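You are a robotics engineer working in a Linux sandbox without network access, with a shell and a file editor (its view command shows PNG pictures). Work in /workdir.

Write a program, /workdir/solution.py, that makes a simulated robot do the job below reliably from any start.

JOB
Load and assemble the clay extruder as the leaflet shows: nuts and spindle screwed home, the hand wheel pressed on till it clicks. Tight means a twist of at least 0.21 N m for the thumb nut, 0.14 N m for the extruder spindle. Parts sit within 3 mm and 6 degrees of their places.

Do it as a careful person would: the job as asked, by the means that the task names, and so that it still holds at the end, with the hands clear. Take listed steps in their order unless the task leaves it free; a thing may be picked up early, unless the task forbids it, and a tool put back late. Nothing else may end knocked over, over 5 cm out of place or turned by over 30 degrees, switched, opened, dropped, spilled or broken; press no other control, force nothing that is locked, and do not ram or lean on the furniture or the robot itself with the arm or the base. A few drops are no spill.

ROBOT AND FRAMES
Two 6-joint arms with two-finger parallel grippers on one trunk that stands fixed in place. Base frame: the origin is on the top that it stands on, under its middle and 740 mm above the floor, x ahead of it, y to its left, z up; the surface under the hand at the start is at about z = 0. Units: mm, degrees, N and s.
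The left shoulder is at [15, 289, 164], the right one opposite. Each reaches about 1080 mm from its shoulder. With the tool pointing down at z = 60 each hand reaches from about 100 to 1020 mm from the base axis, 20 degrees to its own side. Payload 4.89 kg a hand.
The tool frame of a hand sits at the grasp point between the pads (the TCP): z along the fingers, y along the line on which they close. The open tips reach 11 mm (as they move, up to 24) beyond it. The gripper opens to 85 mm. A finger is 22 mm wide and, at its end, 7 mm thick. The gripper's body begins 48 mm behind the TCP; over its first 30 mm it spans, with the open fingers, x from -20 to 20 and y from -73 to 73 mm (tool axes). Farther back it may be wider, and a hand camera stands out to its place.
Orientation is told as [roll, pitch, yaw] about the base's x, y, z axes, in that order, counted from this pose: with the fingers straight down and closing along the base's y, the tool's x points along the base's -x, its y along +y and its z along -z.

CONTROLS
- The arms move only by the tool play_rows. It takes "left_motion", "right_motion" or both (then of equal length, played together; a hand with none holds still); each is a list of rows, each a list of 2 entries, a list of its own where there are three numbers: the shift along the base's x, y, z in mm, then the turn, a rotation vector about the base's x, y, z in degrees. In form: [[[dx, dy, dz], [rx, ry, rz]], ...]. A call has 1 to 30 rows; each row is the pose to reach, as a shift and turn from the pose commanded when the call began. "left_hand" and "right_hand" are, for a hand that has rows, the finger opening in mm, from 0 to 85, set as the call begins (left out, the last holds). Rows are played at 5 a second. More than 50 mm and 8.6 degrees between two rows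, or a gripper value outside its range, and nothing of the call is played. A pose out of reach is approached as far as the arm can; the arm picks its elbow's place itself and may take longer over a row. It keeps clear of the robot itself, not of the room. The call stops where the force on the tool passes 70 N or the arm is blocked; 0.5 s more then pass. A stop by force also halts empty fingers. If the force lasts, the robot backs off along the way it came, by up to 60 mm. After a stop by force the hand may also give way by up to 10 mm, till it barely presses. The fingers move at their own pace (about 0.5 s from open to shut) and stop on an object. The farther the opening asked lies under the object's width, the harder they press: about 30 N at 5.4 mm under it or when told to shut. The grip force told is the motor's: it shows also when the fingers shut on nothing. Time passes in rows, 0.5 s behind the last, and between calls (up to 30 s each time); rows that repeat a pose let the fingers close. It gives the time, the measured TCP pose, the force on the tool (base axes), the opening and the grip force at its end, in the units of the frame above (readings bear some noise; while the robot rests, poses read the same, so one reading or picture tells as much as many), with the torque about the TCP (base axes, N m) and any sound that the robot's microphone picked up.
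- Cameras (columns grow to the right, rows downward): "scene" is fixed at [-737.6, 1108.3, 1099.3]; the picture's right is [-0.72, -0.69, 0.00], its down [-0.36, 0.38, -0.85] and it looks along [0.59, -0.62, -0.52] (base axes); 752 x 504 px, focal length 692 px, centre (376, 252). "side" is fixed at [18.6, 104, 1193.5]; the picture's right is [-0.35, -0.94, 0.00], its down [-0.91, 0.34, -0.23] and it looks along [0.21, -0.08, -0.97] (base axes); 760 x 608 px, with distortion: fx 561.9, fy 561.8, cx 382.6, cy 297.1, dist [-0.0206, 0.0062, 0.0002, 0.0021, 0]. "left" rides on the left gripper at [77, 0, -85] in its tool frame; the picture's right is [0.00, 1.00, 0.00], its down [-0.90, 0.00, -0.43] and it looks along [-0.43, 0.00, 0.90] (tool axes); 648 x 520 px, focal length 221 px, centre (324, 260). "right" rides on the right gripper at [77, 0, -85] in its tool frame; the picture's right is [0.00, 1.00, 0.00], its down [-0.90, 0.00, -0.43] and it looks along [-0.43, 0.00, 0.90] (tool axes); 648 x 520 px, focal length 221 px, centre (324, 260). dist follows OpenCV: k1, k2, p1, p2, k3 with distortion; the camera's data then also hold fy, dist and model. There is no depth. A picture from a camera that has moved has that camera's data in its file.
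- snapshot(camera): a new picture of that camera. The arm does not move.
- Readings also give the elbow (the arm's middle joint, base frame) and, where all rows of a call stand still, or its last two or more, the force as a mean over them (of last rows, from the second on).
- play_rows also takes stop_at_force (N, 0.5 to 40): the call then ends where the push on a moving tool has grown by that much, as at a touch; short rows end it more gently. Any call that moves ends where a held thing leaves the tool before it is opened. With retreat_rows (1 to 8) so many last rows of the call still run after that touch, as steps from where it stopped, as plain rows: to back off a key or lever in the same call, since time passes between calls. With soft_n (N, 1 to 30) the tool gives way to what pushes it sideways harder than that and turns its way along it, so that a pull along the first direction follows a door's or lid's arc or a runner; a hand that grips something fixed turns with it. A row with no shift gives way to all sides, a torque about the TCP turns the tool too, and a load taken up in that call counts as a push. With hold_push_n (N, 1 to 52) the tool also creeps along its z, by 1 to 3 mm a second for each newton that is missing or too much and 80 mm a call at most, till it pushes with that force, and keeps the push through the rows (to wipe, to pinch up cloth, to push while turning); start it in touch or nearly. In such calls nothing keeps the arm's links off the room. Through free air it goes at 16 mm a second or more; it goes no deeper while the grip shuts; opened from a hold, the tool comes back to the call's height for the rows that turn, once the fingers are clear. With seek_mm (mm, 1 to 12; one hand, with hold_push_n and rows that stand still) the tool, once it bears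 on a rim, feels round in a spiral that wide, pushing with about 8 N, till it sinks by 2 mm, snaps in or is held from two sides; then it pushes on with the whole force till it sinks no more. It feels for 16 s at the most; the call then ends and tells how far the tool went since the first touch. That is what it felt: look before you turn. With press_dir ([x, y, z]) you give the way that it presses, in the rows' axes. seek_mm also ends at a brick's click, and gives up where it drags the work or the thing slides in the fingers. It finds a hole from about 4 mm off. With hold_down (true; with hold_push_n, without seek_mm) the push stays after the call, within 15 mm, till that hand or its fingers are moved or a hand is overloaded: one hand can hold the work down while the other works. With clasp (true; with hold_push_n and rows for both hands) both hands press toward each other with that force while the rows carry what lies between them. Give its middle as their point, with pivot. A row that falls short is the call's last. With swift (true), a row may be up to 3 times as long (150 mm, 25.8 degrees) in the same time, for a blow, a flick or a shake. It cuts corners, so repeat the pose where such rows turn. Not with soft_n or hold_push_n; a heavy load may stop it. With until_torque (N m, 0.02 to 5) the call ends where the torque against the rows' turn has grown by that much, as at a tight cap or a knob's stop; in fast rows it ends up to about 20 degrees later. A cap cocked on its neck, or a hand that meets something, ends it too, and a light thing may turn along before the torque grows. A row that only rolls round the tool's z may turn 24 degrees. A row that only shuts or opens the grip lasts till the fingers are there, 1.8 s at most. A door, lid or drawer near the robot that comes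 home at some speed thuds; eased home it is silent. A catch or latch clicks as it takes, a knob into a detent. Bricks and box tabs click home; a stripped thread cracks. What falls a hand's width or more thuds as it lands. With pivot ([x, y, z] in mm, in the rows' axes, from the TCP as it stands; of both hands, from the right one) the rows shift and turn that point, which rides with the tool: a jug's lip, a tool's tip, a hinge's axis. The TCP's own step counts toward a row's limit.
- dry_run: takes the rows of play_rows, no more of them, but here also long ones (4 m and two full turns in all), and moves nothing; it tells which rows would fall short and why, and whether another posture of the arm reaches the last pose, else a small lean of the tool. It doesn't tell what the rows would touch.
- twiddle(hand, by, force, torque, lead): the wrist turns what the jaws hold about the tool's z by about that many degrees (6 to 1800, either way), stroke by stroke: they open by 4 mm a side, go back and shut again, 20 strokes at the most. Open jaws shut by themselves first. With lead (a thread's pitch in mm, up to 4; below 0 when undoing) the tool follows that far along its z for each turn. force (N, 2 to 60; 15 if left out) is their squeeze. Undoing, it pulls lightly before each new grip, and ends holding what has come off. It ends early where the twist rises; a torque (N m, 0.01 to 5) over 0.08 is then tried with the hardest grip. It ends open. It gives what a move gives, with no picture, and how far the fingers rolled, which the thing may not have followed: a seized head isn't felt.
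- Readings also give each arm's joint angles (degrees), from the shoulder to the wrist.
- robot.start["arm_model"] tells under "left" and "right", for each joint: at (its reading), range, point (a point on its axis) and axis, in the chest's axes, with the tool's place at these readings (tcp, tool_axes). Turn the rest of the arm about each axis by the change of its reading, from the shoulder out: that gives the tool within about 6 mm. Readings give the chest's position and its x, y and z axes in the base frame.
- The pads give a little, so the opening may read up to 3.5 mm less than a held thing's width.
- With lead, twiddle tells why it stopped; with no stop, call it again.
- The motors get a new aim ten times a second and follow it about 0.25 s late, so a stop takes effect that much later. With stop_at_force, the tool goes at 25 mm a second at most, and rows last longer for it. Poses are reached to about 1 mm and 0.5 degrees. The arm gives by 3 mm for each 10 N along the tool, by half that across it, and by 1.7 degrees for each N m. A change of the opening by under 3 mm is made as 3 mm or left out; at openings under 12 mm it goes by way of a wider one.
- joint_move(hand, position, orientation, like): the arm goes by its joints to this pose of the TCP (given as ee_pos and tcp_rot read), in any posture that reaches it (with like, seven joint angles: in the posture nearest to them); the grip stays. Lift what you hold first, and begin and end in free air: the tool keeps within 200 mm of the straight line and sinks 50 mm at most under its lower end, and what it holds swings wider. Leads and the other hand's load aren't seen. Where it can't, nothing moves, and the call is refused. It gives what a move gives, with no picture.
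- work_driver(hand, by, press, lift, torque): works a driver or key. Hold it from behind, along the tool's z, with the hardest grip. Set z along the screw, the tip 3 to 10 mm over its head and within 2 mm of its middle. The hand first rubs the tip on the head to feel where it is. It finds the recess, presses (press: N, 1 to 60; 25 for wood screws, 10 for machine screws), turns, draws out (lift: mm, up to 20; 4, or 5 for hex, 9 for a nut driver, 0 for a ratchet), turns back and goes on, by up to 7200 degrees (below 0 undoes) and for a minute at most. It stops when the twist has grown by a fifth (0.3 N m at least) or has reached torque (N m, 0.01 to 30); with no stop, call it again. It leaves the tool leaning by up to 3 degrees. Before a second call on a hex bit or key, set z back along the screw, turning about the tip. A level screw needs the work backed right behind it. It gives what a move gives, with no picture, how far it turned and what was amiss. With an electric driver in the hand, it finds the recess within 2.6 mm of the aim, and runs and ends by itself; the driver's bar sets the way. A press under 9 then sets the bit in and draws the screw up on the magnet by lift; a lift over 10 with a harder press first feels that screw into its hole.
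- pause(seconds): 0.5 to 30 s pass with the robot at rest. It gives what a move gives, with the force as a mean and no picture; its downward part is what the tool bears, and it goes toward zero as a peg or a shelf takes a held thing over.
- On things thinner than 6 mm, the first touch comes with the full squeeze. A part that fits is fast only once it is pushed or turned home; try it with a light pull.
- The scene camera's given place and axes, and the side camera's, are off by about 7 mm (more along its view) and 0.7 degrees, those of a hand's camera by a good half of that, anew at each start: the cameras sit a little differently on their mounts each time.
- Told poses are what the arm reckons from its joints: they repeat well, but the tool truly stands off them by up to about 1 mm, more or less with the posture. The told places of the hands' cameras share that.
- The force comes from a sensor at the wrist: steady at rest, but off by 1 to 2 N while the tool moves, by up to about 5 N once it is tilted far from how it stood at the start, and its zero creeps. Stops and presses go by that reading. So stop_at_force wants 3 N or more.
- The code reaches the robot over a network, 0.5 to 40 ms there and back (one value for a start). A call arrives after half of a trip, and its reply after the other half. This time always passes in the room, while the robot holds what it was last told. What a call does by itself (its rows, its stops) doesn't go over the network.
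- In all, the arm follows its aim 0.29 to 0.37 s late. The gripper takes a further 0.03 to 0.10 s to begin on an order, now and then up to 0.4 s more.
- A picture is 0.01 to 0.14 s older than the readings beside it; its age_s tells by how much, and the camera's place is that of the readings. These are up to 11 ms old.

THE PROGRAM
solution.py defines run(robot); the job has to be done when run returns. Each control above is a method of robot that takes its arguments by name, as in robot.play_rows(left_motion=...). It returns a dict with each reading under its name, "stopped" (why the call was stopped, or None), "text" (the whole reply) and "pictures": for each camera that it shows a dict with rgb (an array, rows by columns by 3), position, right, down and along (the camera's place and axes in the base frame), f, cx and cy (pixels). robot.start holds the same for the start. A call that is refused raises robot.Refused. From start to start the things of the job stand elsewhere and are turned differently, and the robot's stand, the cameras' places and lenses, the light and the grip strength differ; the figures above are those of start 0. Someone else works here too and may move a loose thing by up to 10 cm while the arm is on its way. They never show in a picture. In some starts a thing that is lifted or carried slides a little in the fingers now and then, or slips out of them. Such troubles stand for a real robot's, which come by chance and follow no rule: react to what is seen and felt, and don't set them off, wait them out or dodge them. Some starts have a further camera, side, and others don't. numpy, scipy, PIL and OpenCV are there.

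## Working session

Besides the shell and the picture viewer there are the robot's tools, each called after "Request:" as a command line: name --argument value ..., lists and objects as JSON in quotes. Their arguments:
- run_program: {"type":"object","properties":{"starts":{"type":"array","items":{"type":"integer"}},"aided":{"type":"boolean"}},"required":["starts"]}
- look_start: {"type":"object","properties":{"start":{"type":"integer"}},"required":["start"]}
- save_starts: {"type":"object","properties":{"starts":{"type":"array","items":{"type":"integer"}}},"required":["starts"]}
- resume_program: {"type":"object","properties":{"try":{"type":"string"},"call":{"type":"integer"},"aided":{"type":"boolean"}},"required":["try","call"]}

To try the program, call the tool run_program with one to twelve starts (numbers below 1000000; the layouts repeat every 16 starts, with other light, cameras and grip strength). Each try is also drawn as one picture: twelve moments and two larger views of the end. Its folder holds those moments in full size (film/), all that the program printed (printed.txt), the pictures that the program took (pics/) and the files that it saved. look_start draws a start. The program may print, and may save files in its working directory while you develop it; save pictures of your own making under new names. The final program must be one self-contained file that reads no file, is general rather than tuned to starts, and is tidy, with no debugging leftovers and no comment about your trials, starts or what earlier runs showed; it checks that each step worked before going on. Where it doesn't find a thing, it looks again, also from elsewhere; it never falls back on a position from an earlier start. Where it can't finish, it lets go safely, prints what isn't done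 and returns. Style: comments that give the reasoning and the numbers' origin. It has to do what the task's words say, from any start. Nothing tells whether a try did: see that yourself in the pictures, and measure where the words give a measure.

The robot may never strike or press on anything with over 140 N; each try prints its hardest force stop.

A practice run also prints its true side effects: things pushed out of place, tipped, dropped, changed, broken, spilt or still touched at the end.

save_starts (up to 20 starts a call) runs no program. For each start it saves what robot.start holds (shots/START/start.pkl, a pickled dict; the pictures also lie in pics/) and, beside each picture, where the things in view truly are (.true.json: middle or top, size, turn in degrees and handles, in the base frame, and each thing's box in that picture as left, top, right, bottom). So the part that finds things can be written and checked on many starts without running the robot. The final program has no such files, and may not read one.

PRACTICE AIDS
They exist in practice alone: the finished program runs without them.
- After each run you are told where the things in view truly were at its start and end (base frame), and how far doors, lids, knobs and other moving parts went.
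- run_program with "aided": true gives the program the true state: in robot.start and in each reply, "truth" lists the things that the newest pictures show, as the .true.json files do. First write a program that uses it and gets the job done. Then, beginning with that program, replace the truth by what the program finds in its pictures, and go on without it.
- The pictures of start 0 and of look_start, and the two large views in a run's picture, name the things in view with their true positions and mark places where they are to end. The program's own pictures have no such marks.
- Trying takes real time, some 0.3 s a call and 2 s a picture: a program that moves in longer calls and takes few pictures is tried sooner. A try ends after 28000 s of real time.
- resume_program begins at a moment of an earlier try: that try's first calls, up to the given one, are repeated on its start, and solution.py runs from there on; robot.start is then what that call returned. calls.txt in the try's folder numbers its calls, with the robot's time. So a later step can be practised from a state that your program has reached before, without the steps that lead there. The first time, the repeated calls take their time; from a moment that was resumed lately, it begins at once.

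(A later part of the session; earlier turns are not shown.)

```bash
cd /workdir; cat src/d_motion.py
```

```text
# ---------------------------------------------------------------------------------------------
# Moving an arm
# ---------------------------------------------------------------------------------------------

TABLE = box(4000, 4000, -100, 0)
TRAVEL_GAP = 14     # kept from all things while crossing the table: survey error plus cut corners
LEAST_GAP = 0.5     # on the slow way in and out; the hand's model has its own margins


def fingertip(opening):
    """How far the tips reach beyond the TCP: the fingers swing on links of 57.5 mm."""
    return np.sqrt(57.5 ** 2 - (opening / 2 - 5.7) ** 2) - 33


def hand_balls(opening):
    """Balls (x, y, z, radius) in the tool frame that cover the hand, more amply toward the back."""
    y, z = opening / 2, fingertip(opening)
    finger = [(x, y + 3.5, z - 3.5, 3.5) for x in (-7.5, 0, 7.5)]
    finger += [(x, y + 7, z - back, 7.5) for x in (-5, 5) for back in (13, 23, 33)]
    finger += [(x, y + 17, z - 53, 16) for x in (-7, 7)]
    finger += [(0, 25, -72, 24), (0, 53, -80, 25)]
    body = [(0, 0, -back, 46) for back in (112, 145, 178)]
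    fittings = [(-40, 0, -100, 29), (55, 0, -112, 20), (81, 0, -96, 28)]    # side box and camera
    mirrored = [(x, -y, z, radius) for x, y, z, radius in finger]
    return np.array(finger + mirrored + body + fittings)


class Arm:
    """One arm: its shape, collision-free routes, and the robot's calls that move it.

    The link lengths and joint ranges are those of robot.start["arm_model"]. They serve to keep
    the wrist off the room; whether the robot is in its own way is left to dry_run.
    """

    def __init__(self, robot, name):
        self.robot, self.name, self.reply = robot, name, robot.start
        self.side = 1 if name == "left" else -1
        self.base = np.array([60.0, 420.0 * self.side, 164.0])
        self.mount = Pose()     # the camera's true place, seen from its told one
        self.stand = None       # the stand's pose as this arm reckons it
        self.sounds = ""        # heard since it last took a part

    def reading(self, key):
        return self.reply[f"{self.name}_{key}"]

    @property
    def pose(self):
        angles = Rotation.from_euler("xyz", self.reading("tcp_rot"), degrees=True)
        return Pose(self.reading("ee_pos"), angles.as_matrix() @ DOWN)

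    def wrist(self, p, axis):
        """The wrist's centre, the arm's forward and sideways directions, and joint 5's axis."""
        centre = p - 242 * axis
        x, y, _ = centre - self.base
        heading = np.arctan2(y, x) + self.side * np.arcsin(min(1.0, 134 / np.hypot(x, y)))
        forward = np.array([np.cos(heading), np.sin(heading), 0])
        sideways = np.array([-forward[1], forward[0], 0])
        return centre, forward, sideways, unit(np.cross(axis, sideways))

    def roll(self, pose):
        """The last joint's angle, counted like yaw."""
        hinge = self.wrist(pose.p, pose.axis)[3]
        return np.degrees(np.arctan2(-hinge @ pose.R[:, 1], -hinge @ pose.R[:, 0]))

    def rolled(self, p, roll, axis=-UP):
        """The pose with this tool axis and this angle of the last joint."""
        x = -self.wrist(np.array(p, float), axis)[3]
        return Pose(p, np.stack([x, np.cross(axis, x), axis], axis=1) @ spin(-roll))

    def forearm_end(self, pose):
        """Joint 4's place, and how far it is ahead of the shoulder and above it."""
        centre, forward, _, hinge = self.wrist(pose.p, pose.axis)
        bend = centre - 100 * hinge
        return bend, (bend - self.base) @ forward, (bend - self.base)[2]

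    def strained(self, pose):
        """Whether the arm is near a singular posture here, or near the end of a joint's range."""
        centre, forward, sideways, _ = self.wrist(pose.p, pose.axis)
        return (abs(pose.axis @ sideways) > 0.9 or (centre - self.base) @ forward < 60
                or not 130 < np.hypot(*self.forearm_end(pose)[1:]) < 790 or abs(self.roll(pose)) > 168)

    def link_balls(self, pose):
        """Balls that cover wrist and forearm, with the elbow up."""
        centre, forward, sideways, _ = self.wrist(pose.p, pose.axis)
        bend, ahead, above = self.forearm_end(pose)
        span = np.clip(np.hypot(ahead, above), 34, 816)
        lift = np.arctan2(above, ahead) + np.arccos((425 ** 2 - 392 ** 2 + span ** 2) / (850 * span))
        elbow = self.base + 425 * (np.cos(lift) * forward + np.sin(lift) * UP)
        forearm = np.linspace(bend + 127 * self.side * sideways, elbow, 6)
        centres = np.vstack([centre, bend, (centre + bend) / 2, (bend + forearm[0]) / 2, forearm])
        return np.column_stack([centres, np.full(len(centres), 70)])

    def gaps(self, poses, opening, solids, load=()):
        """The least gap to each solid over these poses; load holds points in the tool frame."""
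        hand = np.vstack([hand_balls(opening)] + [(*point, 2) for point in load])
        balls = np.vstack([self.link_balls(pose) for pose in poses]
                          + [np.column_stack([pose.out_of(hand[:, :3]), hand[:, 3]]) for pose in poses])
        return np.array([(solid.distance(balls[:, :3]) - balls[:, 3]).min() for solid in solids])

    def line(self, start, end, step=40):
        """Poses from after start to end; the last joint turns the way that its range allows."""
        rolls = self.roll(start), self.roll(end)
        count = int(np.linalg.norm(end.p - start.p) / step + 1)
        while True:
            poses = [self.rolled(start.p + s * (end.p - start.p), rolls[0] + s * (rolls[1] - rolls[0]),
                                 unit(start.axis + s * (end.axis - start.axis)))
                     for s in np.arange(1, count + 1) / count]
            widest = max(turn_between(a.R, b.R) for a, b in zip([start] + poses, poses))
            if widest < 8.3 or count > 150:       # a row may turn by 8.6 degrees
                return poses
            count = int(count * widest / 8) + 1

    def rows(self, poses):
        """The poses as rows, counted from where the tool is, with no jump at half a turn."""
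        now, rows, last = self.pose, [], np.zeros(3)
        for pose in poses:
            vector = Rotation.from_matrix(pose.R @ now.R.T).as_rotvec(degrees=True)
            if np.linalg.norm(vector - last) > 180 and np.linalg.norm(vector) > 1:
                vector = vector - 360 * unit(vector)
            rows.append([(pose.p - now.p).tolist(), vector.tolist()])
            last = vector
        return {f"{self.name}_motion": rows}

    def reaches(self, legs):
        """Ask the robot whether it can follow these legs; each is thinned to fit 30 rows."""
        poses = []
        for leg in legs:
            poses += leg[::-1][::-(-len(leg) // (30 // len(legs)))][::-1]
        try:
            return "every row is in reach" in self.robot.dry_run(**self.rows(poses))["text"]
        except self.robot.Refused:
            return False

    def legs(self, corners):
        return [self.line(a, b) for a, b in zip(corners, corners[1:])]

    def hub(self, height, roll=0):
        """A pose well away from the mast and both arm bases, where the tool can turn freely."""
        return self.rolled((360, 170 * self.side, height), roll)

    def could_reach(self, poses):
        """Whether the robot can take these poses in turn when it comes from well above."""
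        above = poses[0].raised(max(0, 330 - poses[0].p[2]))
        start = self.pose.raised(max(0, 330 - self.pose.p[2]))
        return self.reaches(self.legs([self.pose, start, self.hub(330, self.roll(above)), above] + poses))

    def routes(self, end):
        """Ways up, across and down to end: the low and direct ones first, then those by the hub.

        The last ones set the tool upright as it rises, which gets it out of a strained posture.
        """
        start = self.pose
        lowest = max(start.p[2], end.p[2])
        heights = [lowest] + [z for z in range(130, 431, 50) if z > lowest]
        for way, height in itertools.product(("direct", "hub", "upright"), heights):
            tops = [pose.raised(height - pose.p[2]) for pose in (start, end)]
            if way == "upright":
                tops[0] = self.rolled(tops[0].p, self.roll(start))
            hubs = [self.hub(height, self.roll(top)) for top in tops if way != "direct"]
            yield self.legs([start, tops[0]] + hubs + [tops[1], end])

    def route(self, end, solids, load):
        """The legs of the first way that clears everything, or None."""
        start, opening = self.pose, self.reading("opening")
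        if self.strained(end):
            return None
        if np.linalg.norm(end.p[:2] - start.p[:2]) < 12 and turn_between(start.R, end.R) < 8:
            legs = self.legs([start, end])
            if self.gaps(legs[0], opening, solids).min() > LEAST_GAP and self.reaches(legs):
                return legs
        for legs in self.routes(end):
            across = legs[0][-1:] + sum(legs[1:-1], [])
            ends = legs[-1] + (legs[0] if turn_between(start.R, across[0].R) > 1 else [])
            if (not any(map(self.strained, itertools.dropwhile(self.strained, across + legs[-1])))
                    and self.gaps(across, opening, solids, load).min() > TRAVEL_GAP
                    and self.gaps(ends, opening, solids).min() > LEAST_GAP and self.reaches(legs)):
                return legs
        return None

    def call(self, control, **arguments):
        """Run a control of the robot; returns why it was stopped, or None."""
        try:
            self.reply = getattr(self.robot, control)(**arguments)
        except self.robot.Refused as refusal:
            raise Failure(f"the robot refused a move ({refusal})") from refusal
        self.sounds += str(self.reply.get("heard", ""))
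        return self.reply["stopped"]

    def follow(self, poses, **options):
        for first in range(0, len(poses), 30):
            stopped = self.call("play_rows", **self.rows(poses[first:first + 30]), **options)
            if stopped:
                return stopped
        return None

    def slide(self, end, step=20, **options):
        """A straight move; returns why it was stopped, or None."""
        return self.follow(self.line(self.pose, end, step), **options)

    def settle(self, pose):
        """Take out the millimetre by which a move misses its pose."""
        for _ in range(3):
            if np.linalg.norm(pose.p - self.pose.p) < 0.25 and turn_between(pose.R, self.pose.R) < 0.2:
                return
            self.slide(pose)

    def travel(self, end, solids, load=()):
        legs = self.route(end, solids, load)
        if legs is None:
            raise NoWay(f"the {self.name} hand finds no free way")
        for leg in legs:
            idle = len(leg) == 1 and np.linalg.norm(leg[0].p - self.pose.p) < 2 and leg is not legs[-1]
            if not idle and self.follow(self.line(self.pose, leg[-1])):
                raise Failure(f"the {self.name} hand was stopped on its way: {self.reply['stopped']}")

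    def grip(self, opening):
        self.follow([self.pose] * 3, **{f"{self.name}_hand": float(np.clip(opening, 0, 85))})

    def look(self, between_fingers=False):
        picture = self.robot.snapshot(camera=self.name)["pictures"][self.name]
        return View(picture, self, between_fingers)

    def holds(self, width):
        """The fingers press at this width; on nothing they reach the opening asked."""
        return abs(self.reading("opening") - width) < 3 and self.reading("finger_force") > 8

    def feel(self, end, force=5):
        """Move at 10 mm a second, and tell whether something was touched on the way."""
        return self.slide(end, step=2, stop_at_force=force) is not None

    def push(self, force, **options):
        """Press straight down for a second, or for as long as a seek takes."""
        self.follow([self.pose] * 5, hold_push_n=force, press_dir=[0, 0, -1], **options)
```

```bash
cd /workdir; sed -n 1,290p src/e_job.py
```

```text
# ---------------------------------------------------------------------------------------------
# The job
# ---------------------------------------------------------------------------------------------

@dataclass
class Step:
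    """How one part is held and where it goes. Heights are those of its origin, over the table."""
    kind: Kind
    width: float        # the opening that the fingers read on it
    grip: float         # the middle of the pads' contact, over its origin
    depth: float        # how far the tips reach beyond that
    rim: float          # here it would meet the rim, if it were off its place
    release: float      # here it is let go
    home: float         # here it ends
    y: float = 0        # its place along the stand
    spin: float = 0
    play: float = 0     # its seat leaves it this much room to each side
    pitch: float = 0    # of its thread
    torque: float = 0   # a third more than the task's least, for the sensor's noise


# The fingers don't fit into the barrel: billets and piston are let go 9 mm inside its mouth.
STEPS = [
    Step(DIE, 34.8, 8.5, 4, 66, 63, 63),
    Step(BARREL, 44.8, 60, 12, 75, 66, 66),
    Step(PINK, 33.3, 16, 5, 140, 131, 75, play=2),
    Step(YELLOW, 33.3, 16, 5, 140, 131, 97, play=2),
    Step(PISTON, 34.8, 15, 4.5, 140, 132, 119.5, play=1),
    Step(YOKE, 30, 6, 3.5, 168.5, 140, 140, spin=90),
    Step(NUT, 27.8, 11, 5.5, 168.5, 158.5, 150, y=-50, pitch=1.3, torque=0.28),
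    Step(NUT, 27.8, 11, 5.5, 168.5, 158.5, 150, y=50, pitch=1.3, torque=0.28),
    Step(SPINDLE, 25.5, 0, 8, 201.5, 200.5, 190.5, pitch=2.5, torque=0.2),
    Step(WHEEL, 49.6, 11, 7, 211, 200, 199),
]

SQUEEZE = 6     # under the part's width, the fingers press with their full 30 N
HOVER = 60      # back from a grasp, the camera sees the whole part above the fingers
ROOMS = ((18, 4), (9, LEAST_GAP))       # opening over the part's width, and gap to others: ample, then tight
UNKNOWN = box(4000, 4000, -100, 270)    # until the table is surveyed: nothing on it is taller
# Places (x, y, yaw) of the left hand, mirrored for the right, from which the cameras cover the table.
OUTLOOKS = [(440, 150, 0), (260, 120, 0), (340, 330, 0), (280, 130, -90), (280, 280, 90), (300, 270, 140)]


def heading(vector):
    return np.degrees(np.arctan2(vector[1], vector[0]))


def grasps(step, pose, lean, turning):
    """Tool poses that close level across the part, leaning about the line on which they close."""
    lying = pose.lean > 45
    if lying:       # to be stood up, it has to be taken from the side of its top
        yaws = heading(pose.axis) + np.array([0] if turning else [0, 180])
    elif step.kind is YOKE:
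        yaws = heading(pose.R[:, 0]) + np.array([0, 180])
    else:
        yaws = range(0, 360, 15)
    # A leaning pad, 22 mm wide, takes the part 6 mm from the corner that is the lower one where
    # there is least room. The corner that is lower now stays 2.5 mm off the table.
    aside = 5 * np.sign(lean) * (-1 if lying and turning and step.kind is not SPINDLE else 1)
    sine, cosine = np.sin(np.radians(lean)), np.cos(np.radians(lean))
    middle = pose.out_of(step.grip * UP)
    middle[2] = max(middle[2], 2.5 + 11 * abs(sine) - aside * sine + step.depth * cosine)
    for yaw in yaws:
        R = spin(yaw) @ turn((0, lean, 0)) @ DOWN
        yield Pose(middle + R @ (aside, 0, step.depth - fingertip(step.width)), R)


def leans_for(swing):
    """The leans at which to take a part that is to be swung up by this angle, the best first.

    The hand can't lie flat over the table, so it leans about half of the swing to take the part,
    and the rest, the other way, to set it down.
    """
    return swing / 2 + np.array([-5, 3, 10, 17]) if swing else (0, 20, -20, 35, -35, 45)


class Job:
    def __init__(self, robot):
        self.arms = [Arm(robot, "left"), Arm(robot, "right")]
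        self.arm = self.arms[1]     # the arm at work; the other is parked
        self.fixtures = []          # stand and leaflet
        self.loose = []             # as last seen
        self.fitted = []
        self.surveys = 0

    # ----- Getting about

    def covers(self):
        return MAST + ARM_FEET + solids_of(self.fixtures + self.fitted)

    def obstacles(self, but=None):
        if len(self.fixtures) < 2:
            return [UNKNOWN]
        return [TABLE] + self.covers() + solids_of(thing for thing in self.loose if thing is not but)

    def park(self):
        self.arm.travel(self.arm.rolled((400, 430 * self.arm.side, 330), 0), self.obstacles())

    def use(self, arm):
        if arm is not self.arm:
            self.park()
            self.arm = arm

    def views_from(self, poses):
        """Pictures from those of the poses that the arm can get to."""
        views = []
        for pose in poses:
            try:
                self.arm.travel(pose, self.obstacles())
            except NoWay:
                continue
            views.append(self.arm.look())
        return views

    # ----- Looking

    def survey(self):
        """Pictures of the whole table, each time from other places."""
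        shift = ((0, 0, 0), (45, 40, 25), (-30, -45, -25))[self.surveys % 3]
        self.surveys += 1
        views = []
        for arm in sorted(self.arms, key=lambda arm: arm is not self.arm):
            self.use(arm)
            views += self.views_from(Pose((x, y * arm.side, 320), spin(yaw * arm.side) @ DOWN)
                                     for x, y, yaw in np.add(OUTLOOKS, shift))
        return views

    def circle_stand(self):
        """Pictures of the stand from all round and from two heights, which tell the camera's mount."""
        centre = self.arm.stand.p
        poses = [self.arm.rolled(centre + height * UP, roll)
                 for roll, height in zip((0, -75, -150, 150, 75, 20), (215, 265) * 3)]
        return self.views_from(pose.shifted(-35 * pose.R[:, 0]) for pose in poses)

    def take_stock(self, views, fallen=None):
        """Find everything that isn't fitted yet; things of the fallen kind may lie any way up."""
        covers, self.loose = self.covers(), []
        top = top_view(views, covers)
        wanted = list(LOOSE)
        for thing in self.fitted:
            wanted.remove(thing.kind)
        for kind in wanted:
            pose = find(kind, top, views, covers, solids_of(self.loose), kind is fallen)
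            if pose:
                self.loose.append(Thing(kind, pose))
        return len(self.loose) == len(wanted)

    def calibrated(self, stand, views):
        owns = [[view for view in views if view.arm is arm] for arm in self.arms]
        return all(own and calibrate(stand, own) > 0.45 for own in owns)

    def get_bearings(self):
        """Find stand and leaflet from high up; after that the hands may come closer."""
        self.use(self.arms[0])
        views, covers = [], self.covers()
        for _ in range(3):
            views += self.survey()
            stand = find(STAND, top_view(views, covers), views, covers, [])
            stand = stand and Pose(stand.p, spin((heading(stand.R[:, 0]) + 90) % 180 - 90))
            leaflet = stand and self.calibrated(stand, views) and find_leaflet(views)
            if leaflet:
                break
        else:
            raise Failure("the stand or the leaflet is not to be seen")
        self.fixtures = [Thing(STAND, self.arm.stand), Thing(LEAFLET, leaflet)]
        for arm in sorted(self.arms, key=lambda arm: arm is not self.arm):
            self.use(arm)
            views += self.circle_stand()
        if not self.calibrated(self.arm.stand, views):
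            raise Failure("the cameras can't be calibrated on the stand")
        self.fixtures[0].pose = self.arm.stand
        if not self.take_stock(views):
            self.take_stock(views + self.survey())

    def locate(self, thing):
        """Measure a thing from the hover over it."""
        kind, views, covers = thing.kind, [self.arm.look()], self.covers()
        turns = range(-6, 7, 3) if kind.period or thing.pose.lean > 45 else [0]
        poses = [Pose(thing.pose.p, spin(angle) @ thing.pose.R) for angle in turns]
        pose = search(kind, poses, grid(9, 1), views, covers)
        pose, quality = fit(kind, pose, views, (3, 3, 0, 0, 0, 4 * (len(turns) > 1)), covers=covers)
        self.note("located", thing, round(quality, 2), pose.p - thing.pose.p)
        if quality < 0.8 * kind.plain:
            raise Failure(f"the {kind.name} isn't where it was seen")
        thing.pose = pose

    def seat(self, step, height, angle=0):
        return self.arm.stand @ Pose((0, step.y, height), spin(step.spin + angle))

    def inspect(self, step, expected):
        """The pose of the part on or near its seat, from two opposite sides; None if it isn't there.

        The parts under it have outlines like its own, so one that isn't expected has to show better.
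        """
        arm, kind, home = self.arm, step.kind, self.seat(step, step.home)
        above = np.array([*home.p[:2], max(215, step.release + 90)])
        rolls = sorted((-60, 120) if arm.roll(arm.pose) > 0 else (60, -120),
                       key=lambda roll: abs(roll - arm.roll(arm.pose)))
        views = self.views_from(arm.rolled(above, roll) for roll in rolls)
        if not views:
            raise Failure("the stand can't be looked at")
        covers = solids_of(thing for thing in self.fixtures + self.fitted if not thing.kind.clear)
        heights = np.arange(-1, step.rim - step.home + 3, 1.5)
        shifts = np.concatenate([grid(5, 1) + height * UP for height in heights])
        poses = [self.seat(step, step.home, angle) for angle in np.arange(0, kind.period % 180 or 1, 6)]
        pose = search(kind, poses, shifts, views, covers)
        pose, quality = fit(kind, pose, views, (2, 2, 2, 2, 2, 4 * bool(kind.period)), covers=covers)
        self.note("quality", None, round(quality, 2))
        return pose if quality > (0.8 * kind.plain if expected else max(0.35, 1.2 * kind.plain)) else None

    # ----- Planning

    def ranked(self, arm, thing, tools, openings, approach, gap):
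        """The tool poses whose approach keeps this gap from all things; those with most room first."""
        rated, solids = [], self.obstacles(but=thing)
        for tool in tools:
            poses = approach(tool)
            if not any(map(arm.strained, poses)):
                gaps = np.min([arm.gaps(poses, opening, solids) for opening in openings], axis=0)
                if gaps[0] > LEAST_GAP and gaps[1:].min() > gap:        # the table comes first
                    crowding = np.sum(np.maximum(0, 15 - gaps[1:]) ** 2)
                    rated.append((crowding + abs(arm.roll(tool)) / 20, tool))
        return [tool for _, tool in sorted(rated, key=lambda pair: pair[0])]

    def picks(self, arm, thing, step, pose, lean, swing, room=ROOMS[0]):
        """The free grasps of a part with this pose, from whose hover the mast doesn't hide it."""
        def approach(tool):
            return [tool, tool.backed(HOVER / 2), tool.backed(HOVER)]

        def in_sight(tool):
            eye = tool.backed(HOVER).out_of(np.array([77, 0, -85]))     # the camera, as the task gives it
            return not any(solid.hides(eye, pose.p + ring(15, 5, 6)).any() for solid in MAST)

        tools = filter(in_sight, grasps(step, pose, lean, swing > 0))
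        return self.ranked(arm, thing, tools, [step.width + room[0]], approach, room[1])

    def spare_spots(self, arm, thing):
        """The three best places on the open table. 480 mm from its base, the arm can lean every way."""
        spots = np.array(list(itertools.product(range(200, 561, 20), range(-360, 361, 20), [12])), float)
        room = np.min([solid.distance(spots) for solid in self.obstacles(but=thing)[1:]], axis=0)
        reach, way = (np.linalg.norm((spots - place)[:, :2], axis=1) for place in (arm.base, arm.stand.p))
        score = np.minimum(room, 90) - 0.2 * np.abs(reach - 480) - 0.05 * way
        for _ in range(3):
            spot = spots[np.argmax(score)]
            yield spot
            score[np.linalg.norm(spots - spot, axis=1) < 60] = -np.inf

    def laid(self, thing, held, spot, rest):
        """Free poses of the held part at this spot, swung to this rest about the line of closing."""
        kind, (tilt, height), solids = thing.kind, rest, self.obstacles(but=thing)[1:]
        swing = kind.rest_like(thing.pose)[0] - tilt
        for way, angle in itertools.product({swing, -swing}, range(0, 360, 20)):
            pose = Pose((*spot[:2], height), spin(angle) @ thing.pose.R @ turn(way * held.R[1]))
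            hull = kind.hull(pose)
            if abs(pose.tilt - tilt) < 20 and min(s.distance(hull).min() for s in solids) > TRAVEL_GAP:
                yield pose

    def can_go_on(self, arm, thing, step, pose):
        """Whether a part that is laid down so can be taken the way that its next move needs."""
        swing = min(90, thing.kind.rest_like(pose)[0])
        picks = self.picks(arm, thing, step, pose, swing and leans_for(swing)[1], swing)
        return any(arm.could_reach([grasp.backed(HOVER), grasp]) for grasp in picks[:2])

    def choose_goal(self, arm, thing, step, held, rest):
        """The best pose on the seat, or with a rest on the table, that the held part can be brought to."""
        def approach(tool):
            return [tool.backed(HOVER)] + [tool.raised(height) for height in (0, 20, 50, 100)]

        if rest:
            choices = (self.laid(thing, held, spot, rest) for spot in self.spare_spots(arm, thing))
        else:
            choices = [[self.seat(step, step.release, a) for a in range(0, 360, 180 if step.spin else 15)]]
        for goals in choices:
            tools = [tool for tool in (goal @ held.inverse() for goal in goals) if tool.tilt > 128]
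            # The hand's model rounds the pads' corners off, so a leaning hand needs more room.
            gap = LEAST_GAP + max([tool.lean for tool in tools], default=0) / 8
            for tool in self.ranked(arm, thing, tools, (step.width, step.width + 10), approach, gap)[:8]:
                if (arm.could_reach([tool.raised(HOVER), tool])
                        and (not rest or self.can_go_on(arm, thing, step, tool @ held))):
                    return tool @ held
        return None

    def aims(self, thing):
        """Where the part may go in one move, the best first: None for its seat, else a rest on the table.

        A move swings it by a quarter turn at most. A spindle whose tip may lie on something is laid
        on the bare table first, since its slope can't be seen well enough to meet the thread.
        """
```

```bash
cd /workdir; sed -n 290,540p src/e_job.py
```

```text
        """
        tilt = thing.kind.rest_like(thing.pose)[0]
        tip = thing.pose.out_of(-45 * UP)
        propped = thing.kind is SPINDLE and min(s.distance(tip) for s in self.obstacles(but=thing)[1:]) < 8
        rests = [rest for rest in thing.kind.rests if 0 <= tilt - rest[0] <= 90]
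        return rests if propped or tilt > 90 else [None] + rests

    def plan(self, thing, step):
        """Choose arm and grasp; returns the part's pose in the tool frame, the opening, goal and aim."""
        bias = 60 * self.arm.side       # both arms reach the middle; don't change for little
        arms = [arm for arm in self.arms[::1 if thing.pose.p[1] + bias > 0 else -1]
                if thing.pose.p[1] * arm.side > -220]
        for aim in self.aims(thing):
            swing = thing.kind.rest_like(thing.pose)[0] - (aim[0] if aim else 0)
            for room, lean, arm in itertools.product(ROOMS, leans_for(swing), arms):
                for grasp in self.picks(arm, thing, step, thing.pose, lean, swing, room)[:6]:
                    self.use(arm)
                    if arm.could_reach([grasp.backed(HOVER), grasp]):
                        held = grasp.inverse() @ thing.pose
                        goal = self.choose_goal(arm, thing, step, held, aim)
                        if goal:
                            return held, step.width + room[0], goal, aim
                        break       # the other grasps at this lean hold it alike
        raise Failure(f"no hand can take the {thing.kind.name} where it is")

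    # ----- Handling

    def note(self, *arguments):
        pass

    def check_hold(self, step):
        if not self.arm.holds(step.width):
            raise Failure(f"the {step.kind.name} slipped out of the fingers")

    def let_go(self, step):
        arm = self.arm
        arm.grip(max(step.width + 10, arm.reading("opening")))
        arm.slide(arm.pose.backed(HOVER), step=10)

    def take(self, thing, step):
        """Pick the part up; returns its pose in the tool frame, its goal and its aim."""
        for _ in range(3):
            held, opening, goal, aim = self.plan(thing, step)
            arm, planned = self.arm, thing.pose
            arm.grip(opening)
            arm.travel((planned @ held.inverse()).backed(HOVER), self.obstacles())
            self.locate(thing)
            if np.linalg.norm(thing.pose.p - planned.p) < 5:
                break
        grasp = thing.pose @ held.inverse()
        if arm.slide(grasp.backed(30), stop_at_force=6) or arm.slide(grasp, step=4, stop_at_force=6):
            arm.slide(grasp.backed(HOVER), step=10)
            raise Failure(f"the fingers met something on their way to the {thing.kind.name}")
        arm.settle(grasp)
        arm.grip(step.width - SQUEEZE)
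        if not arm.holds(step.width):
            self.let_go(step)
            raise Failure(f"the fingers didn't get the {thing.kind.name}")
        held, arm.sounds = arm.pose.inverse() @ thing.pose, ""
        self.note("grasped", thing, held)
        arm.slide(arm.pose.raised(5).backed(HOVER - 5), step=10)
        self.note("lifted", thing, held)
        self.check_hold(step)
        return held, goal, aim

    def carry(self, thing, step, held, tool):
        """Bring the tool here with the part; the last 15 mm slowly, as the part may have slid down."""
        arm = self.arm
        arm.travel(tool.raised(15), self.obstacles(but=thing), thing.kind.hull(held))
        if not arm.slide(tool, step=5, stop_at_force=6):
            arm.settle(tool)
        self.note("carried", thing, held)
        self.check_hold(step)

    def set_down(self, thing, step, held, goal):
        tool = goal @ held.inverse()
        self.carry(thing, step, held, tool.raised(15))
        self.arm.feel(tool.raised(-2), force=4)
        self.check_hold(step)
        self.let_go(step)
        thing.pose = goal

    def put_aside(self, thing, step, held):
        """Lay the held part on a spare place, or else on whatever lies straight under it."""
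        goal = self.choose_goal(self.arm, thing, step, held, thing.kind.rest_like(thing.pose))
        try:
            if goal:
                return self.set_down(thing, step, held, goal)
        except NoWay:
            pass
        self.arm.slide(self.arm.pose.raised(-self.arm.pose.p[2]), step=5, stop_at_force=4)
        self.let_go(step)

    def caught(self, step, height, slack):
        """Whether the held part, so high over where it is let go, has gone in far enough."""
        if step.kind is not SPINDLE:
            return height < slack
        # The thread takes only the last millimetre of the tip, too little to tell by the height.
        # But a caught tip can't be slid over the yoke, either way.
        arm, here, blocked = self.arm, self.arm.pose, []
        for way in (1, -1):
            blocked.append(arm.feel(here.shifted(4 * way * here.R[:, 1])))
            arm.slide(here)
        return all(blocked)

    def insert(self, thing, step, held, goal):
        """Lower the part by feel; where it meets an edge, feel round for the way in."""
        arm, tool, depth = self.arm, goal @ held.inverse(), step.rim - step.release
        self.carry(thing, step, held, tool.raised(depth + 10))
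        touched = arm.feel(tool.raised(-1.5))
        self.note("felt", thing, tool, touched)
        # The yoke may catch twice: on the studs' ends, and where their threads end. A part that
        # stays high after that, but is past the rim, has slid down in the fingers.
        for seeks, slack in enumerate((1.5, 1.5, max(4, depth - 3))):
            if seeks:
                arm.push(10, seek_mm=5)
                self.note("sought", thing, tool, [v for k, v in arm.reply.items() if "first touch" in k])
            x, y, z = arm.pose.p - tool.p
            self.check_hold(step)
            if np.hypot(x, y) > 9 or z < -7:
                break
            if self.caught(step, z, slack):
                thing.pose = goal
                return self.let_go(step)
        arm.slide(arm.pose.raised(tool.p[2] + depth + 25 - arm.pose.p[2]), step=5)
        raise Failure(f"the {step.kind.name} doesn't find its way in")

    def bring(self, thing, step):
        """Take the part to its seat, by way of spare places if it needs another grasp."""
        for _ in range(5):
            held, goal, aim = self.take(thing, step)
            try:
                if aim is None:
                    return self.insert(thing, step, held, goal)
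                self.set_down(thing, step, held, goal)
            except Failure:
                if self.arm.holds(step.width):
                    self.put_aside(thing, step, held)
                raise
        raise Failure(f"the {thing.kind.name} can't be taken the right way")

    def screw(self, thing, step):
        """Turn the part down its thread; returns whether the wrist felt the torque."""
        arm, travel = self.arm, thing.pose.p[2] - step.home
        height = thing.pose.p[2] + step.grip - step.depth + 1 + fingertip(step.width)
        tool = arm.rolled((*self.seat(step, 0).p[:2], height), 0)
        arm.grip(step.width + 14)
        arm.travel(tool.raised(30), self.obstacles())
        if arm.slide(tool, step=4, stop_at_force=6):
            arm.slide(tool.raised(HOVER), step=10)
            raise Failure(f"the fingers can't get round the {thing.kind.name}")
        arm.settle(tool)
        stopped = None
        for _ in range(5):      # a call makes 2.5 turns, and the nuts need 7
            stopped = arm.call("twiddle", hand=arm.name, by=1800, force=15, torque=step.torque,
                               lead=step.pitch)
            self.note("twiddled", thing, tool, stopped)
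            if stopped or height - arm.pose.p[2] > travel + 2.5:
                break
        arm.slide(arm.pose.raised(HOVER), step=10)
        return "torque asked for" in (stopped or "")

    def press(self, thing, step):
        """Press on the part's middle with shut fingertips: hard on the wheel, lightly on the others."""
        arm, top = self.arm, thing.kind.hull(thing.pose)[:, 2].max()
        tool = arm.rolled((*self.seat(step, 0).p[:2], top + fingertip(0)), 0)
        above = tool.raised(max(0, step.rim - top) + 30)
        arm.grip(0)
        arm.travel(above, self.obstacles())
        arm.slide(above.raised(-22), step=5)
        if arm.feel(tool.raised(-4), force=4):
            arm.push(35 if step.kind is WHEEL else 6)       # push fits take up to 30 N
        self.note("pressed", thing, tool, arm.reply.get("heard"))
        arm.slide(above.raised(20), step=10)
        arm.grip(step.width)

    # ----- The steps

    def nearest(self, step):
        """The loose part of this kind that lies nearest to its seat, looked for anew if need be."""
        for look in range(4):
            things = [thing for thing in self.loose if thing.kind is step.kind]
            if things:
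                return min(things, key=lambda thing: np.linalg.norm(thing.pose.p - self.seat(step, 0).p))
            if look < 3:
                self.take_stock(self.survey(), fallen=step.kind)
        raise Lost(f"the {step.kind.name} is not to be seen")

    def assemble(self, step):
        """Bring the part, then screw or press it home; after each of these, look where it is."""
        thing, started, tight = None, False, False
        for _ in range(10):
            expected = True
            try:
                if not started:
                    thing, tight = self.nearest(step), False
                    self.bring(thing, step)
                elif step.torque:
                    tight = self.screw(thing, step)
                else:
                    self.press(thing, step)
            except Lost:
                raise
            except Failure as trouble:
                print(f"Trying again: {trouble}.")
                self.note("trouble", thing)
                expected = started
            # What slips out over its seat may fall into it.
            home = self.seat(step, step.home)
            over_seat = np.linalg.norm((self.arm.pose.p - home.p)[:2]) < 90
            pose = self.inspect(step, expected) if thing and (expected or over_seat) else None
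            self.note("inspected", thing, pose and home.inverse() @ pose)
            if pose is None:
                self.loose = [other for other in self.loose if other.kind is not step.kind]
                thing, started = None, False
                continue
            thing.pose = pose
            x, y, z = home.into(pose.p)
            clicked = "snap" in self.arm.sounds or "click" in self.arm.sounds
            fast = tight if step.torque else clicked or step.kind is not WHEEL
            centred = np.hypot(x, y) < 2.5 + step.play      # the task allows 3 mm and 6 degrees
            if fast and centred and z < 2.5 and pose.tilt < 5:
                self.loose.remove(thing)
                self.fitted.append(thing)
                return
            # What can be gripped again and isn't screwed or pressed on is better set in anew.
            started = centred and step.kind not in (DIE, BARREL, YOKE)
        raise Failure(f"the {step.kind.name} doesn't go home")


def run(robot):
    job = Job(robot)
    try:
        job.get_bearings()
        for step in STEPS:
            job.assemble(step)
        print("The extruder is loaded and assembled.")
    except Failure as trouble:
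        left = ", ".join(step.kind.name for step in STEPS[len(job.fitted):])
        print(f"Stopped: {trouble}. Not done: {left}.")
    try:
        job.park()
    except Failure as trouble:
        print(f"The hand stays where it is: {trouble}.")
```

```bash
cd /workdir; cat dev/hook.py dev/drop.py dev/lg.py dev/vis.py dev/t_bar.py dev/t_find.py dev/ed.py dev/stats.py
```

```text
# ===== development hook (not part of the final program) =====
import pickle, time, traceback
np.set_printoptions(precision=1, suppress=True, linewidth=200)
_LOG = []
import builtins, re
_F = []
def print(*a, **k):
    t = re.sub(r'array|np.float64|[(),\']', '', ' '.join(map(str, a))); t = re.sub(r'\[ +', '[', re.sub(r'(?<=\S)  +', ' ', t))
    if not _F: _F.append(open('trace.txt', 'w'))
    _F[0].write(t + '\n'); _F[0].flush()
    if 'on purpose' not in t and t.startswith(('Trying', 'Stopped', 'The ', 'real', 'Traceback')): builtins.print(t[:1500])
_NAMES = {DIE:'star die',BARREL:'extruder barrel',PINK:'pink clay billet',YELLOW:'yellow clay billet',PISTON:'extruder piston',YOKE:'extruder yoke',NUT:'thumb nut',SPINDLE:'extruder spindle',WHEEL:'hand wheel'}
class _Robot:
    def __init__(s, r): s.r = r; s.start = r.start; s.Refused = r.Refused; s.n = 0; s.tag = ''; s.job = None; s.truth = None; s.heard=[]
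    def __getattr__(s, name):
        def f(**k):
            out = getattr(s.r, name)(**k)
            s.n += 1
            if name == 'snapshot':
                a = [a for a in s.job.arms if a.name == k['camera']][0]; p = dict(out['pictures'][a.name]); s.truth = out.get('truth')
                import sys
                fr = [sys._getframe(i).f_code.co_name for i in (2, 3)]
                p['rgb'] = cv2.imencode('.png', p['rgb'])[1]
                p.update(tag=s.tag or fr[fr[0] == 'views_from'], cam=a.name, truth=s.truth, tool=(a.pose.p, a.pose.R), opening=a.reading('opening'), mount=(a.mount.p, a.mount.R), stand=a.stand and (a.stand.p, a.stand.R), step=len(s.job.fitted), n=s.n, extra=s.__dict__.get('extra'))
                _LOG.append(p)
            elif name != 'dry_run':
                if out.get('heard'): print('   heard', out['heard'], 'call', s.n)
                if out['stopped'] and name != 'twiddle' and 'changed by as much' not in out['stopped']: print('   stop', s.n, out['stopped'].split('): ')[-1][:110])
            return out
        return f
def _v6(p): return np.r_[p.p, Rotation.from_matrix(p.R).as_rotvec(degrees=True)]
def _truth(r, thing, near):
    ts = [t for t in r.truth or [] if t['name'] == _NAMES.get(thing.kind)]
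    return min(ts, key=lambda t: np.linalg.norm(np.array(t['centre']) - near)) if ts else None
def _note(job, what, thing, *a):
    arm = job.arm; r = arm.robot; head = f"{r.n:4} {arm.name[0]} {thing.kind.name[:6] if thing else '':6} {what}"
    if what in ('grasped', 'lifted', 'carried'):
        r.tag = what; r.extra = (a[0].p, a[0].R); arm.look(); r.tag = ''; r.extra = None
        pose = arm.pose @ a[0]; mid = {DIE:6,BARREL:37,PINK:11,YELLOW:11,PISTON:9.5,YOKE:5,NUT:8,SPINDLE:-15.5,WHEEL:10}[thing.kind]
        c = pose.out_of(mid * UP); t = _truth(r, thing, c)
        print(head, arm.pose.p if what == 'grasped' else '', 'lean %.0f' % arm.pose.lean, 'op', arm.reading('opening'), arm.reading('finger_force'), t and ('err', (t['centre'] - c) @ arm.pose.R, 'tilt', t['tilt'], round(pose.tilt)))
    elif what in ('felt', 'sought', 'twiddled', 'pressed'):
        print(head, arm.pose.p - a[0].p, 'F', arm.reading('ft_force'), str(a[1])[:200])
    elif what == 'inspected':
        t = _truth(r, thing, job.arm.stand.p + 130 * UP) if thing else None
        print(head, a[0] and _v6(a[0]), t and (np.array(t['centre']) - arm.stand.p, t['tilt']))
    else: print(head, *a)
Job.note = _note
_stock = Job.take_stock
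def _stock2(job, views, fallen=None):
    ok = _stock(job, views, fallen)
    if fallen:
        T = {}
        for p in _LOG[-12:]:
            for t in p['truth'] or []:
                if t['name'] == _NAMES[fallen]: T[tuple(np.round(t['centre'] - job.arm.stand.p).astype(int).tolist())] = t['tilt']
        print(f'{job.arm.robot.n:4} STOCK', fallen.name, ok, [(t.pose.out_of(fallen.solids[0].pose.p) - job.arm.stand.p, round(t.pose.tilt)) for t in job.loose if t.kind is fallen], 'true', T)
    return ok
Job.take_stock = _stock2
_init = Job.__init__
def _init2(s, robot): _init(s, robot); robot.job = s
Job.__init__ = _init2
_run = run
def run(robot):
    t0 = time.time()
    try: _run(_Robot(robot))
    except Exception: print(traceback.format_exc())
    finally: pickle.dump(_LOG, open('log.pkl', 'wb')); print('real', round(time.time() - t0))

# ===== development only: let parts fall on purpose, to practise the recovery =====
_rng = []; _dropped = set()
_carry = Job.carry
def _carry2(job, thing, step, held, tool):
    arm = job.arm
    if not _rng: _rng.append(np.random.default_rng(int(abs(arm.stand.p[0]) * 1000) + SEED))
    g = _rng[0]; i = len(job.fitted)
    if i not in _dropped and (_dropped.add(i) or g.random() < CHANCE):
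        legs = arm.route(tool.raised(15), job.obstacles(but=thing), thing.kind.hull(held))
        poses = sum(legs, []); n = g.integers(1, len(poses))
        for leg in legs:
            if n <= 0: break
            part = leg[:n]; n -= len(leg)
            if len(part) < len(leg) or n == 0:
                part = arm.line(arm.pose, part[-1])
                if len(part) > 2: arm.follow(part[:-2]); part = part[-2:]
                arm.follow(part, **{f'{arm.name}_hand': step.width + 4})
            else: arm.follow(arm.line(arm.pose, leg[-1]))
        arm.grip(step.width + 12); arm.grip(step.width - 6)
        print(f'{arm.robot.n:4} DROP {thing.kind.name} from', (arm.pose @ held).p - arm.stand.p)
        raise Failure('dropped on purpose')
    return _carry(job, thing, step, held, tool)
Job.carry = _carry2
exec(open('/workdir/dev/vis.py').read())
src=open('/workdir/src/d_motion.py').read(); exec(src); exec(open('/workdir/src/e_job.py').read())
def log(run):
    return pickle.load(open(glob.glob(f'/workdir/runs/{run}*/log.pkl')[0],'rb'))
def view(p,between=None):
    a=FakeArm(p['cam']); a.mount=Pose(*p['mount']); a.stand=p['stand'] and Pose(*p['stand']); q=dict(p); q['rgb']=cv2.imdecode(p['rgb'],1)
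    v=View(q,a,p['tag'] in('grasped','lifted','carried','measure_in_hand') if between is None else between); v.pic=q; v.tag=p['tag']; v.tool=Pose(*p['tool']); return v
import sys; sys.path.insert(0,'/workdir/dev')
from data import *
import time
for f in ('a_geometry','b_things','c_vision','c_vision2'): exec(open(f'/workdir/src/{f}.py').read())
class FakeArm:
    def __init__(s,name): s.name=name; s.mount=Pose()
def dataset(s):
    D=load(s); arms={h:FakeArm(h) for h in('left','right')}; V=[]
    for p in D['pics']:
        v=View(p,arms[p['cam']]); v.tag=p['tag']; v.pic=p; V.append(v)
    return D['T'],arms,V
def draw(v,kind,pose,k=4,half=60,covers=()):
    pts,u,n=v.trace(kind,pose,covers); c=np.clip(u.mean(0).astype(int),half,(648-half,520-half)) if len(u) else np.array([324,260]); o=c-half
    im=up(bgr(v.pic)[o[1]:o[1]+2*half,o[0]:o[0]+2*half],k)
    for a in u: cv2.circle(im,tuple((((a-o+.5)*k-.5)*8).round().astype(int).tolist()),6,(0,255,0),-1,cv2.LINE_AA,3)
    return im
def yaw(pose): return np.degrees(np.arctan2(pose.R[1,0],pose.R[0,0]))
def vec(m): return np.r_[m.p,Rotation.from_matrix(m.R).as_rotvec(degrees=True)]
np.set_printoptions(precision=2,suppress=True,linewidth=170)
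KINDS={'star die':DIE,'extruder barrel':BARREL,'pink clay billet':PINK,'yellow clay billet':YELLOW,'extruder piston':PISTON,'extruder yoke':YOKE,'thumb nut A':NUT,'thumb nut B':NUT,'extruder spindle':SPINDLE,'hand wheel':WHEEL,'blue clay billet':BLUE,'ribbon die':RIBBON,'spindle rest':REST}
def calibrated(s):
    cal=pickle.load(open('/workdir/tmp/cal.pkl','rb')); T,arms,V=dataset(s)
    for h,a in arms.items(): c=cal[s,h]; a.mount=Pose(*c[:2]); a.stand=Pose(*c[2:])
    return T,arms,V
def true_leaflet(T): L=T['leaflet']; return Pose((*L['centre'][:2],0),spin(L['yaw']+90))
exec(open('/workdir/dev/lg.py').read())
def setup(run,lo,hi,tags=('survey','circle_stand')):
    L=log(run); last={p['cam']:p for p in L}
    P=[p for p in L if lo<p['n']<=hi and p['tag'] in tags]
    V=[]
    for p in P:
        q=dict(p); q['mount']=last[p['cam']]['mount']; q['stand']=last[p['cam']]['stand']; V.append(view(q))
    T={t['name']:t for p in L if p['n']<=hi for t in p['truth'] or []}
    cov=MAST+ARM_FEET+solids_of([Thing(STAND,V[-1].arm.stand),Thing(LEAFLET,true_leaflet(T))])
    return V,T,cov
if __name__=='__main__':
  ims=[]
  for run,lo,hi in (('021_start44',0,115),('021_start46',252,313)):
    V,T,cov=setup(run,lo,hi); top=top_view(V,cov); c=np.array([*T['extruder barrel']['centre'][:2],12.]); print(len(V),c)
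    lk=likeness(BARREL,top,cov); print([(p[:2],round(float(lk[np.linalg.norm(MAP-p,axis=-1)<1][0]),2)) for p in peaks(lk,9)], lk[np.linalg.norm(MAP-c,axis=-1)<20].max())
    near=nearest_views(V,c,cov)
    for rest in BARREL.rests:
        p=search(BARREL,resting_poses(BARREL,c,*rest),grid(26,2),near,cov); p,q=fit(BARREL,p,near,(3,3,0,0,0,5),covers=cov,reaches=(3,2,1.5)); print(rest,p.p,q,len(near))
    ims+=[cv2.resize(np.clip(np.dstack([128+top[...,1]*900,top[...,2]*4000,128+top[...,0]*900]),0,255).astype(np.uint8)[::-1,::-1],None,fx=1.6,fy=1.6), cv2.resize(np.dstack([np.clip(lk*400,0,255).astype(np.uint8)]*3)[::-1,::-1],None,fx=1.6,fy=1.6)]
  montage(ims,2,'tmp/a.png')
exec(open('/workdir/dev/vis.py').read())
import sys
ORDER=[PINK,BLUE,YOKE,REST,RIBBON,DIE,YELLOW,NUT,NUT,WHEEL,PISTON,BARREL,SPINDLE]
for s in starts()[int(sys.argv[1])::2]:
    T,arms,V=calibrated(s); t0=time.time()
    V=[v for v in V if v.tag in('survey','stand')]
    st=arms['left'].stand; mounts={h:a.mount for h,a in arms.items()}
    for a in arms.values(): a.mount=Pose()
    V0=[v for v in V if v.tag=='survey']; p=find(STAND,top_view(V0,MAST+ARM_FEET),V0,MAST+ARM_FEET,[]); print('stand',p and (p.p-st.p,round(yaw(p),1)),round(find.q,2),end=' ')
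    for h,a in arms.items(): a.mount=mounts[h]
    cov=MAST+ARM_FEET+[x.placed(true_leaflet(T)) for x in LEAFLET.solids]+[x.placed(arms['left'].stand) for x in FRAME]
    top=top_view(V,cov); others=[]; out=[]
    for K in ORDER:
        p=find(K,top,V,cov,others)
        if p is None: out.append(f'**{K.name} NONE**'); continue
        others+=[x.placed(p) for x in K.solids]
        c=p.out_of(np.array([0,0,-15.5])) if K is SPINDLE else p.p
        e=min(np.hypot(*(c-T[k]['centre'])[:2]) for k in KINDS if KINDS[k] is K)
        out.append(f"{'**'+K.name[:4] if e>3 else ''}{e:.1f}")
    print(s,' '.join(out),round(time.time()-t0))
def sub(f, a, b):
    s=open(f).read(); assert s.count(a)==1, (f,a,s.count(a)); open(f,'w').write(s.replace(a,b))
def between(f, a, b, new):
    s=open(f).read(); assert s.count(a)==1, (f,a,s.count(a)); i=s.index(a); j=s.index(b,i) if b else len(s); open(f,'w').write(s[:i]+new+s[j:])
G,T,V,W,M,J=['/workdir/src/'+n+'.py' for n in ('a_geometry','b_things','c_vision','c_vision2','d_motion','e_job')]
import sys,re,glob,numpy as np
Q={};L={};I={};S={}
for f in sorted(sum([glob.glob(f'/workdir/runs/{a}*/trace.txt') for a in sys.argv[1:]],[])):
    s=f.split('start')[1].split('/')[0]; q=None
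    for l in open(f):
        name=l[7:11]
        v=[np.array(x.split(),float) for x in re.findall(r'\[([-\d. e]+)\]',l)]
        if ' located ' in l: L.setdefault(name,[]).append((float(l.split('located')[1].split()[0]),np.linalg.norm(v[0])))
        if ' quality ' in l: q=float(l.split()[-1])
        if ' inspected [' in l: Q.setdefault(name,[]).append(q); I.setdefault(name,[]).append(v[0])
        if ' err [' in l and np.abs(v[-1]).max()>(2.5 if name in("spin","hand") else 2): print(s,l.strip()[:110])
        if ' felt ' in l: S.setdefault(name,[0,0])[0]+=1
        if ' sought ' in l: S[name][1]+=1
for k in Q:
    a=np.array(L[k]); i=np.array(I[k]); i=i[i[:,2]<4]
    print(f"{k:7} locate q {a[:,0].min():.2f}/{np.median(a[:,0]):.2f} shift {a[:,1].max():.1f} | inspect q {min(Q[k]):.2f}/{np.median(Q[k]):.2f} xy {np.hypot(i[:,0],i[:,1]).max():.1f} z {i[:,2].min():.1f}..{i[:,2].max():.1f} tilt {np.hypot(i[:,3],i[:,4]).max():.1f} seeks {S[k][1]}/{S[k][0]}")
```

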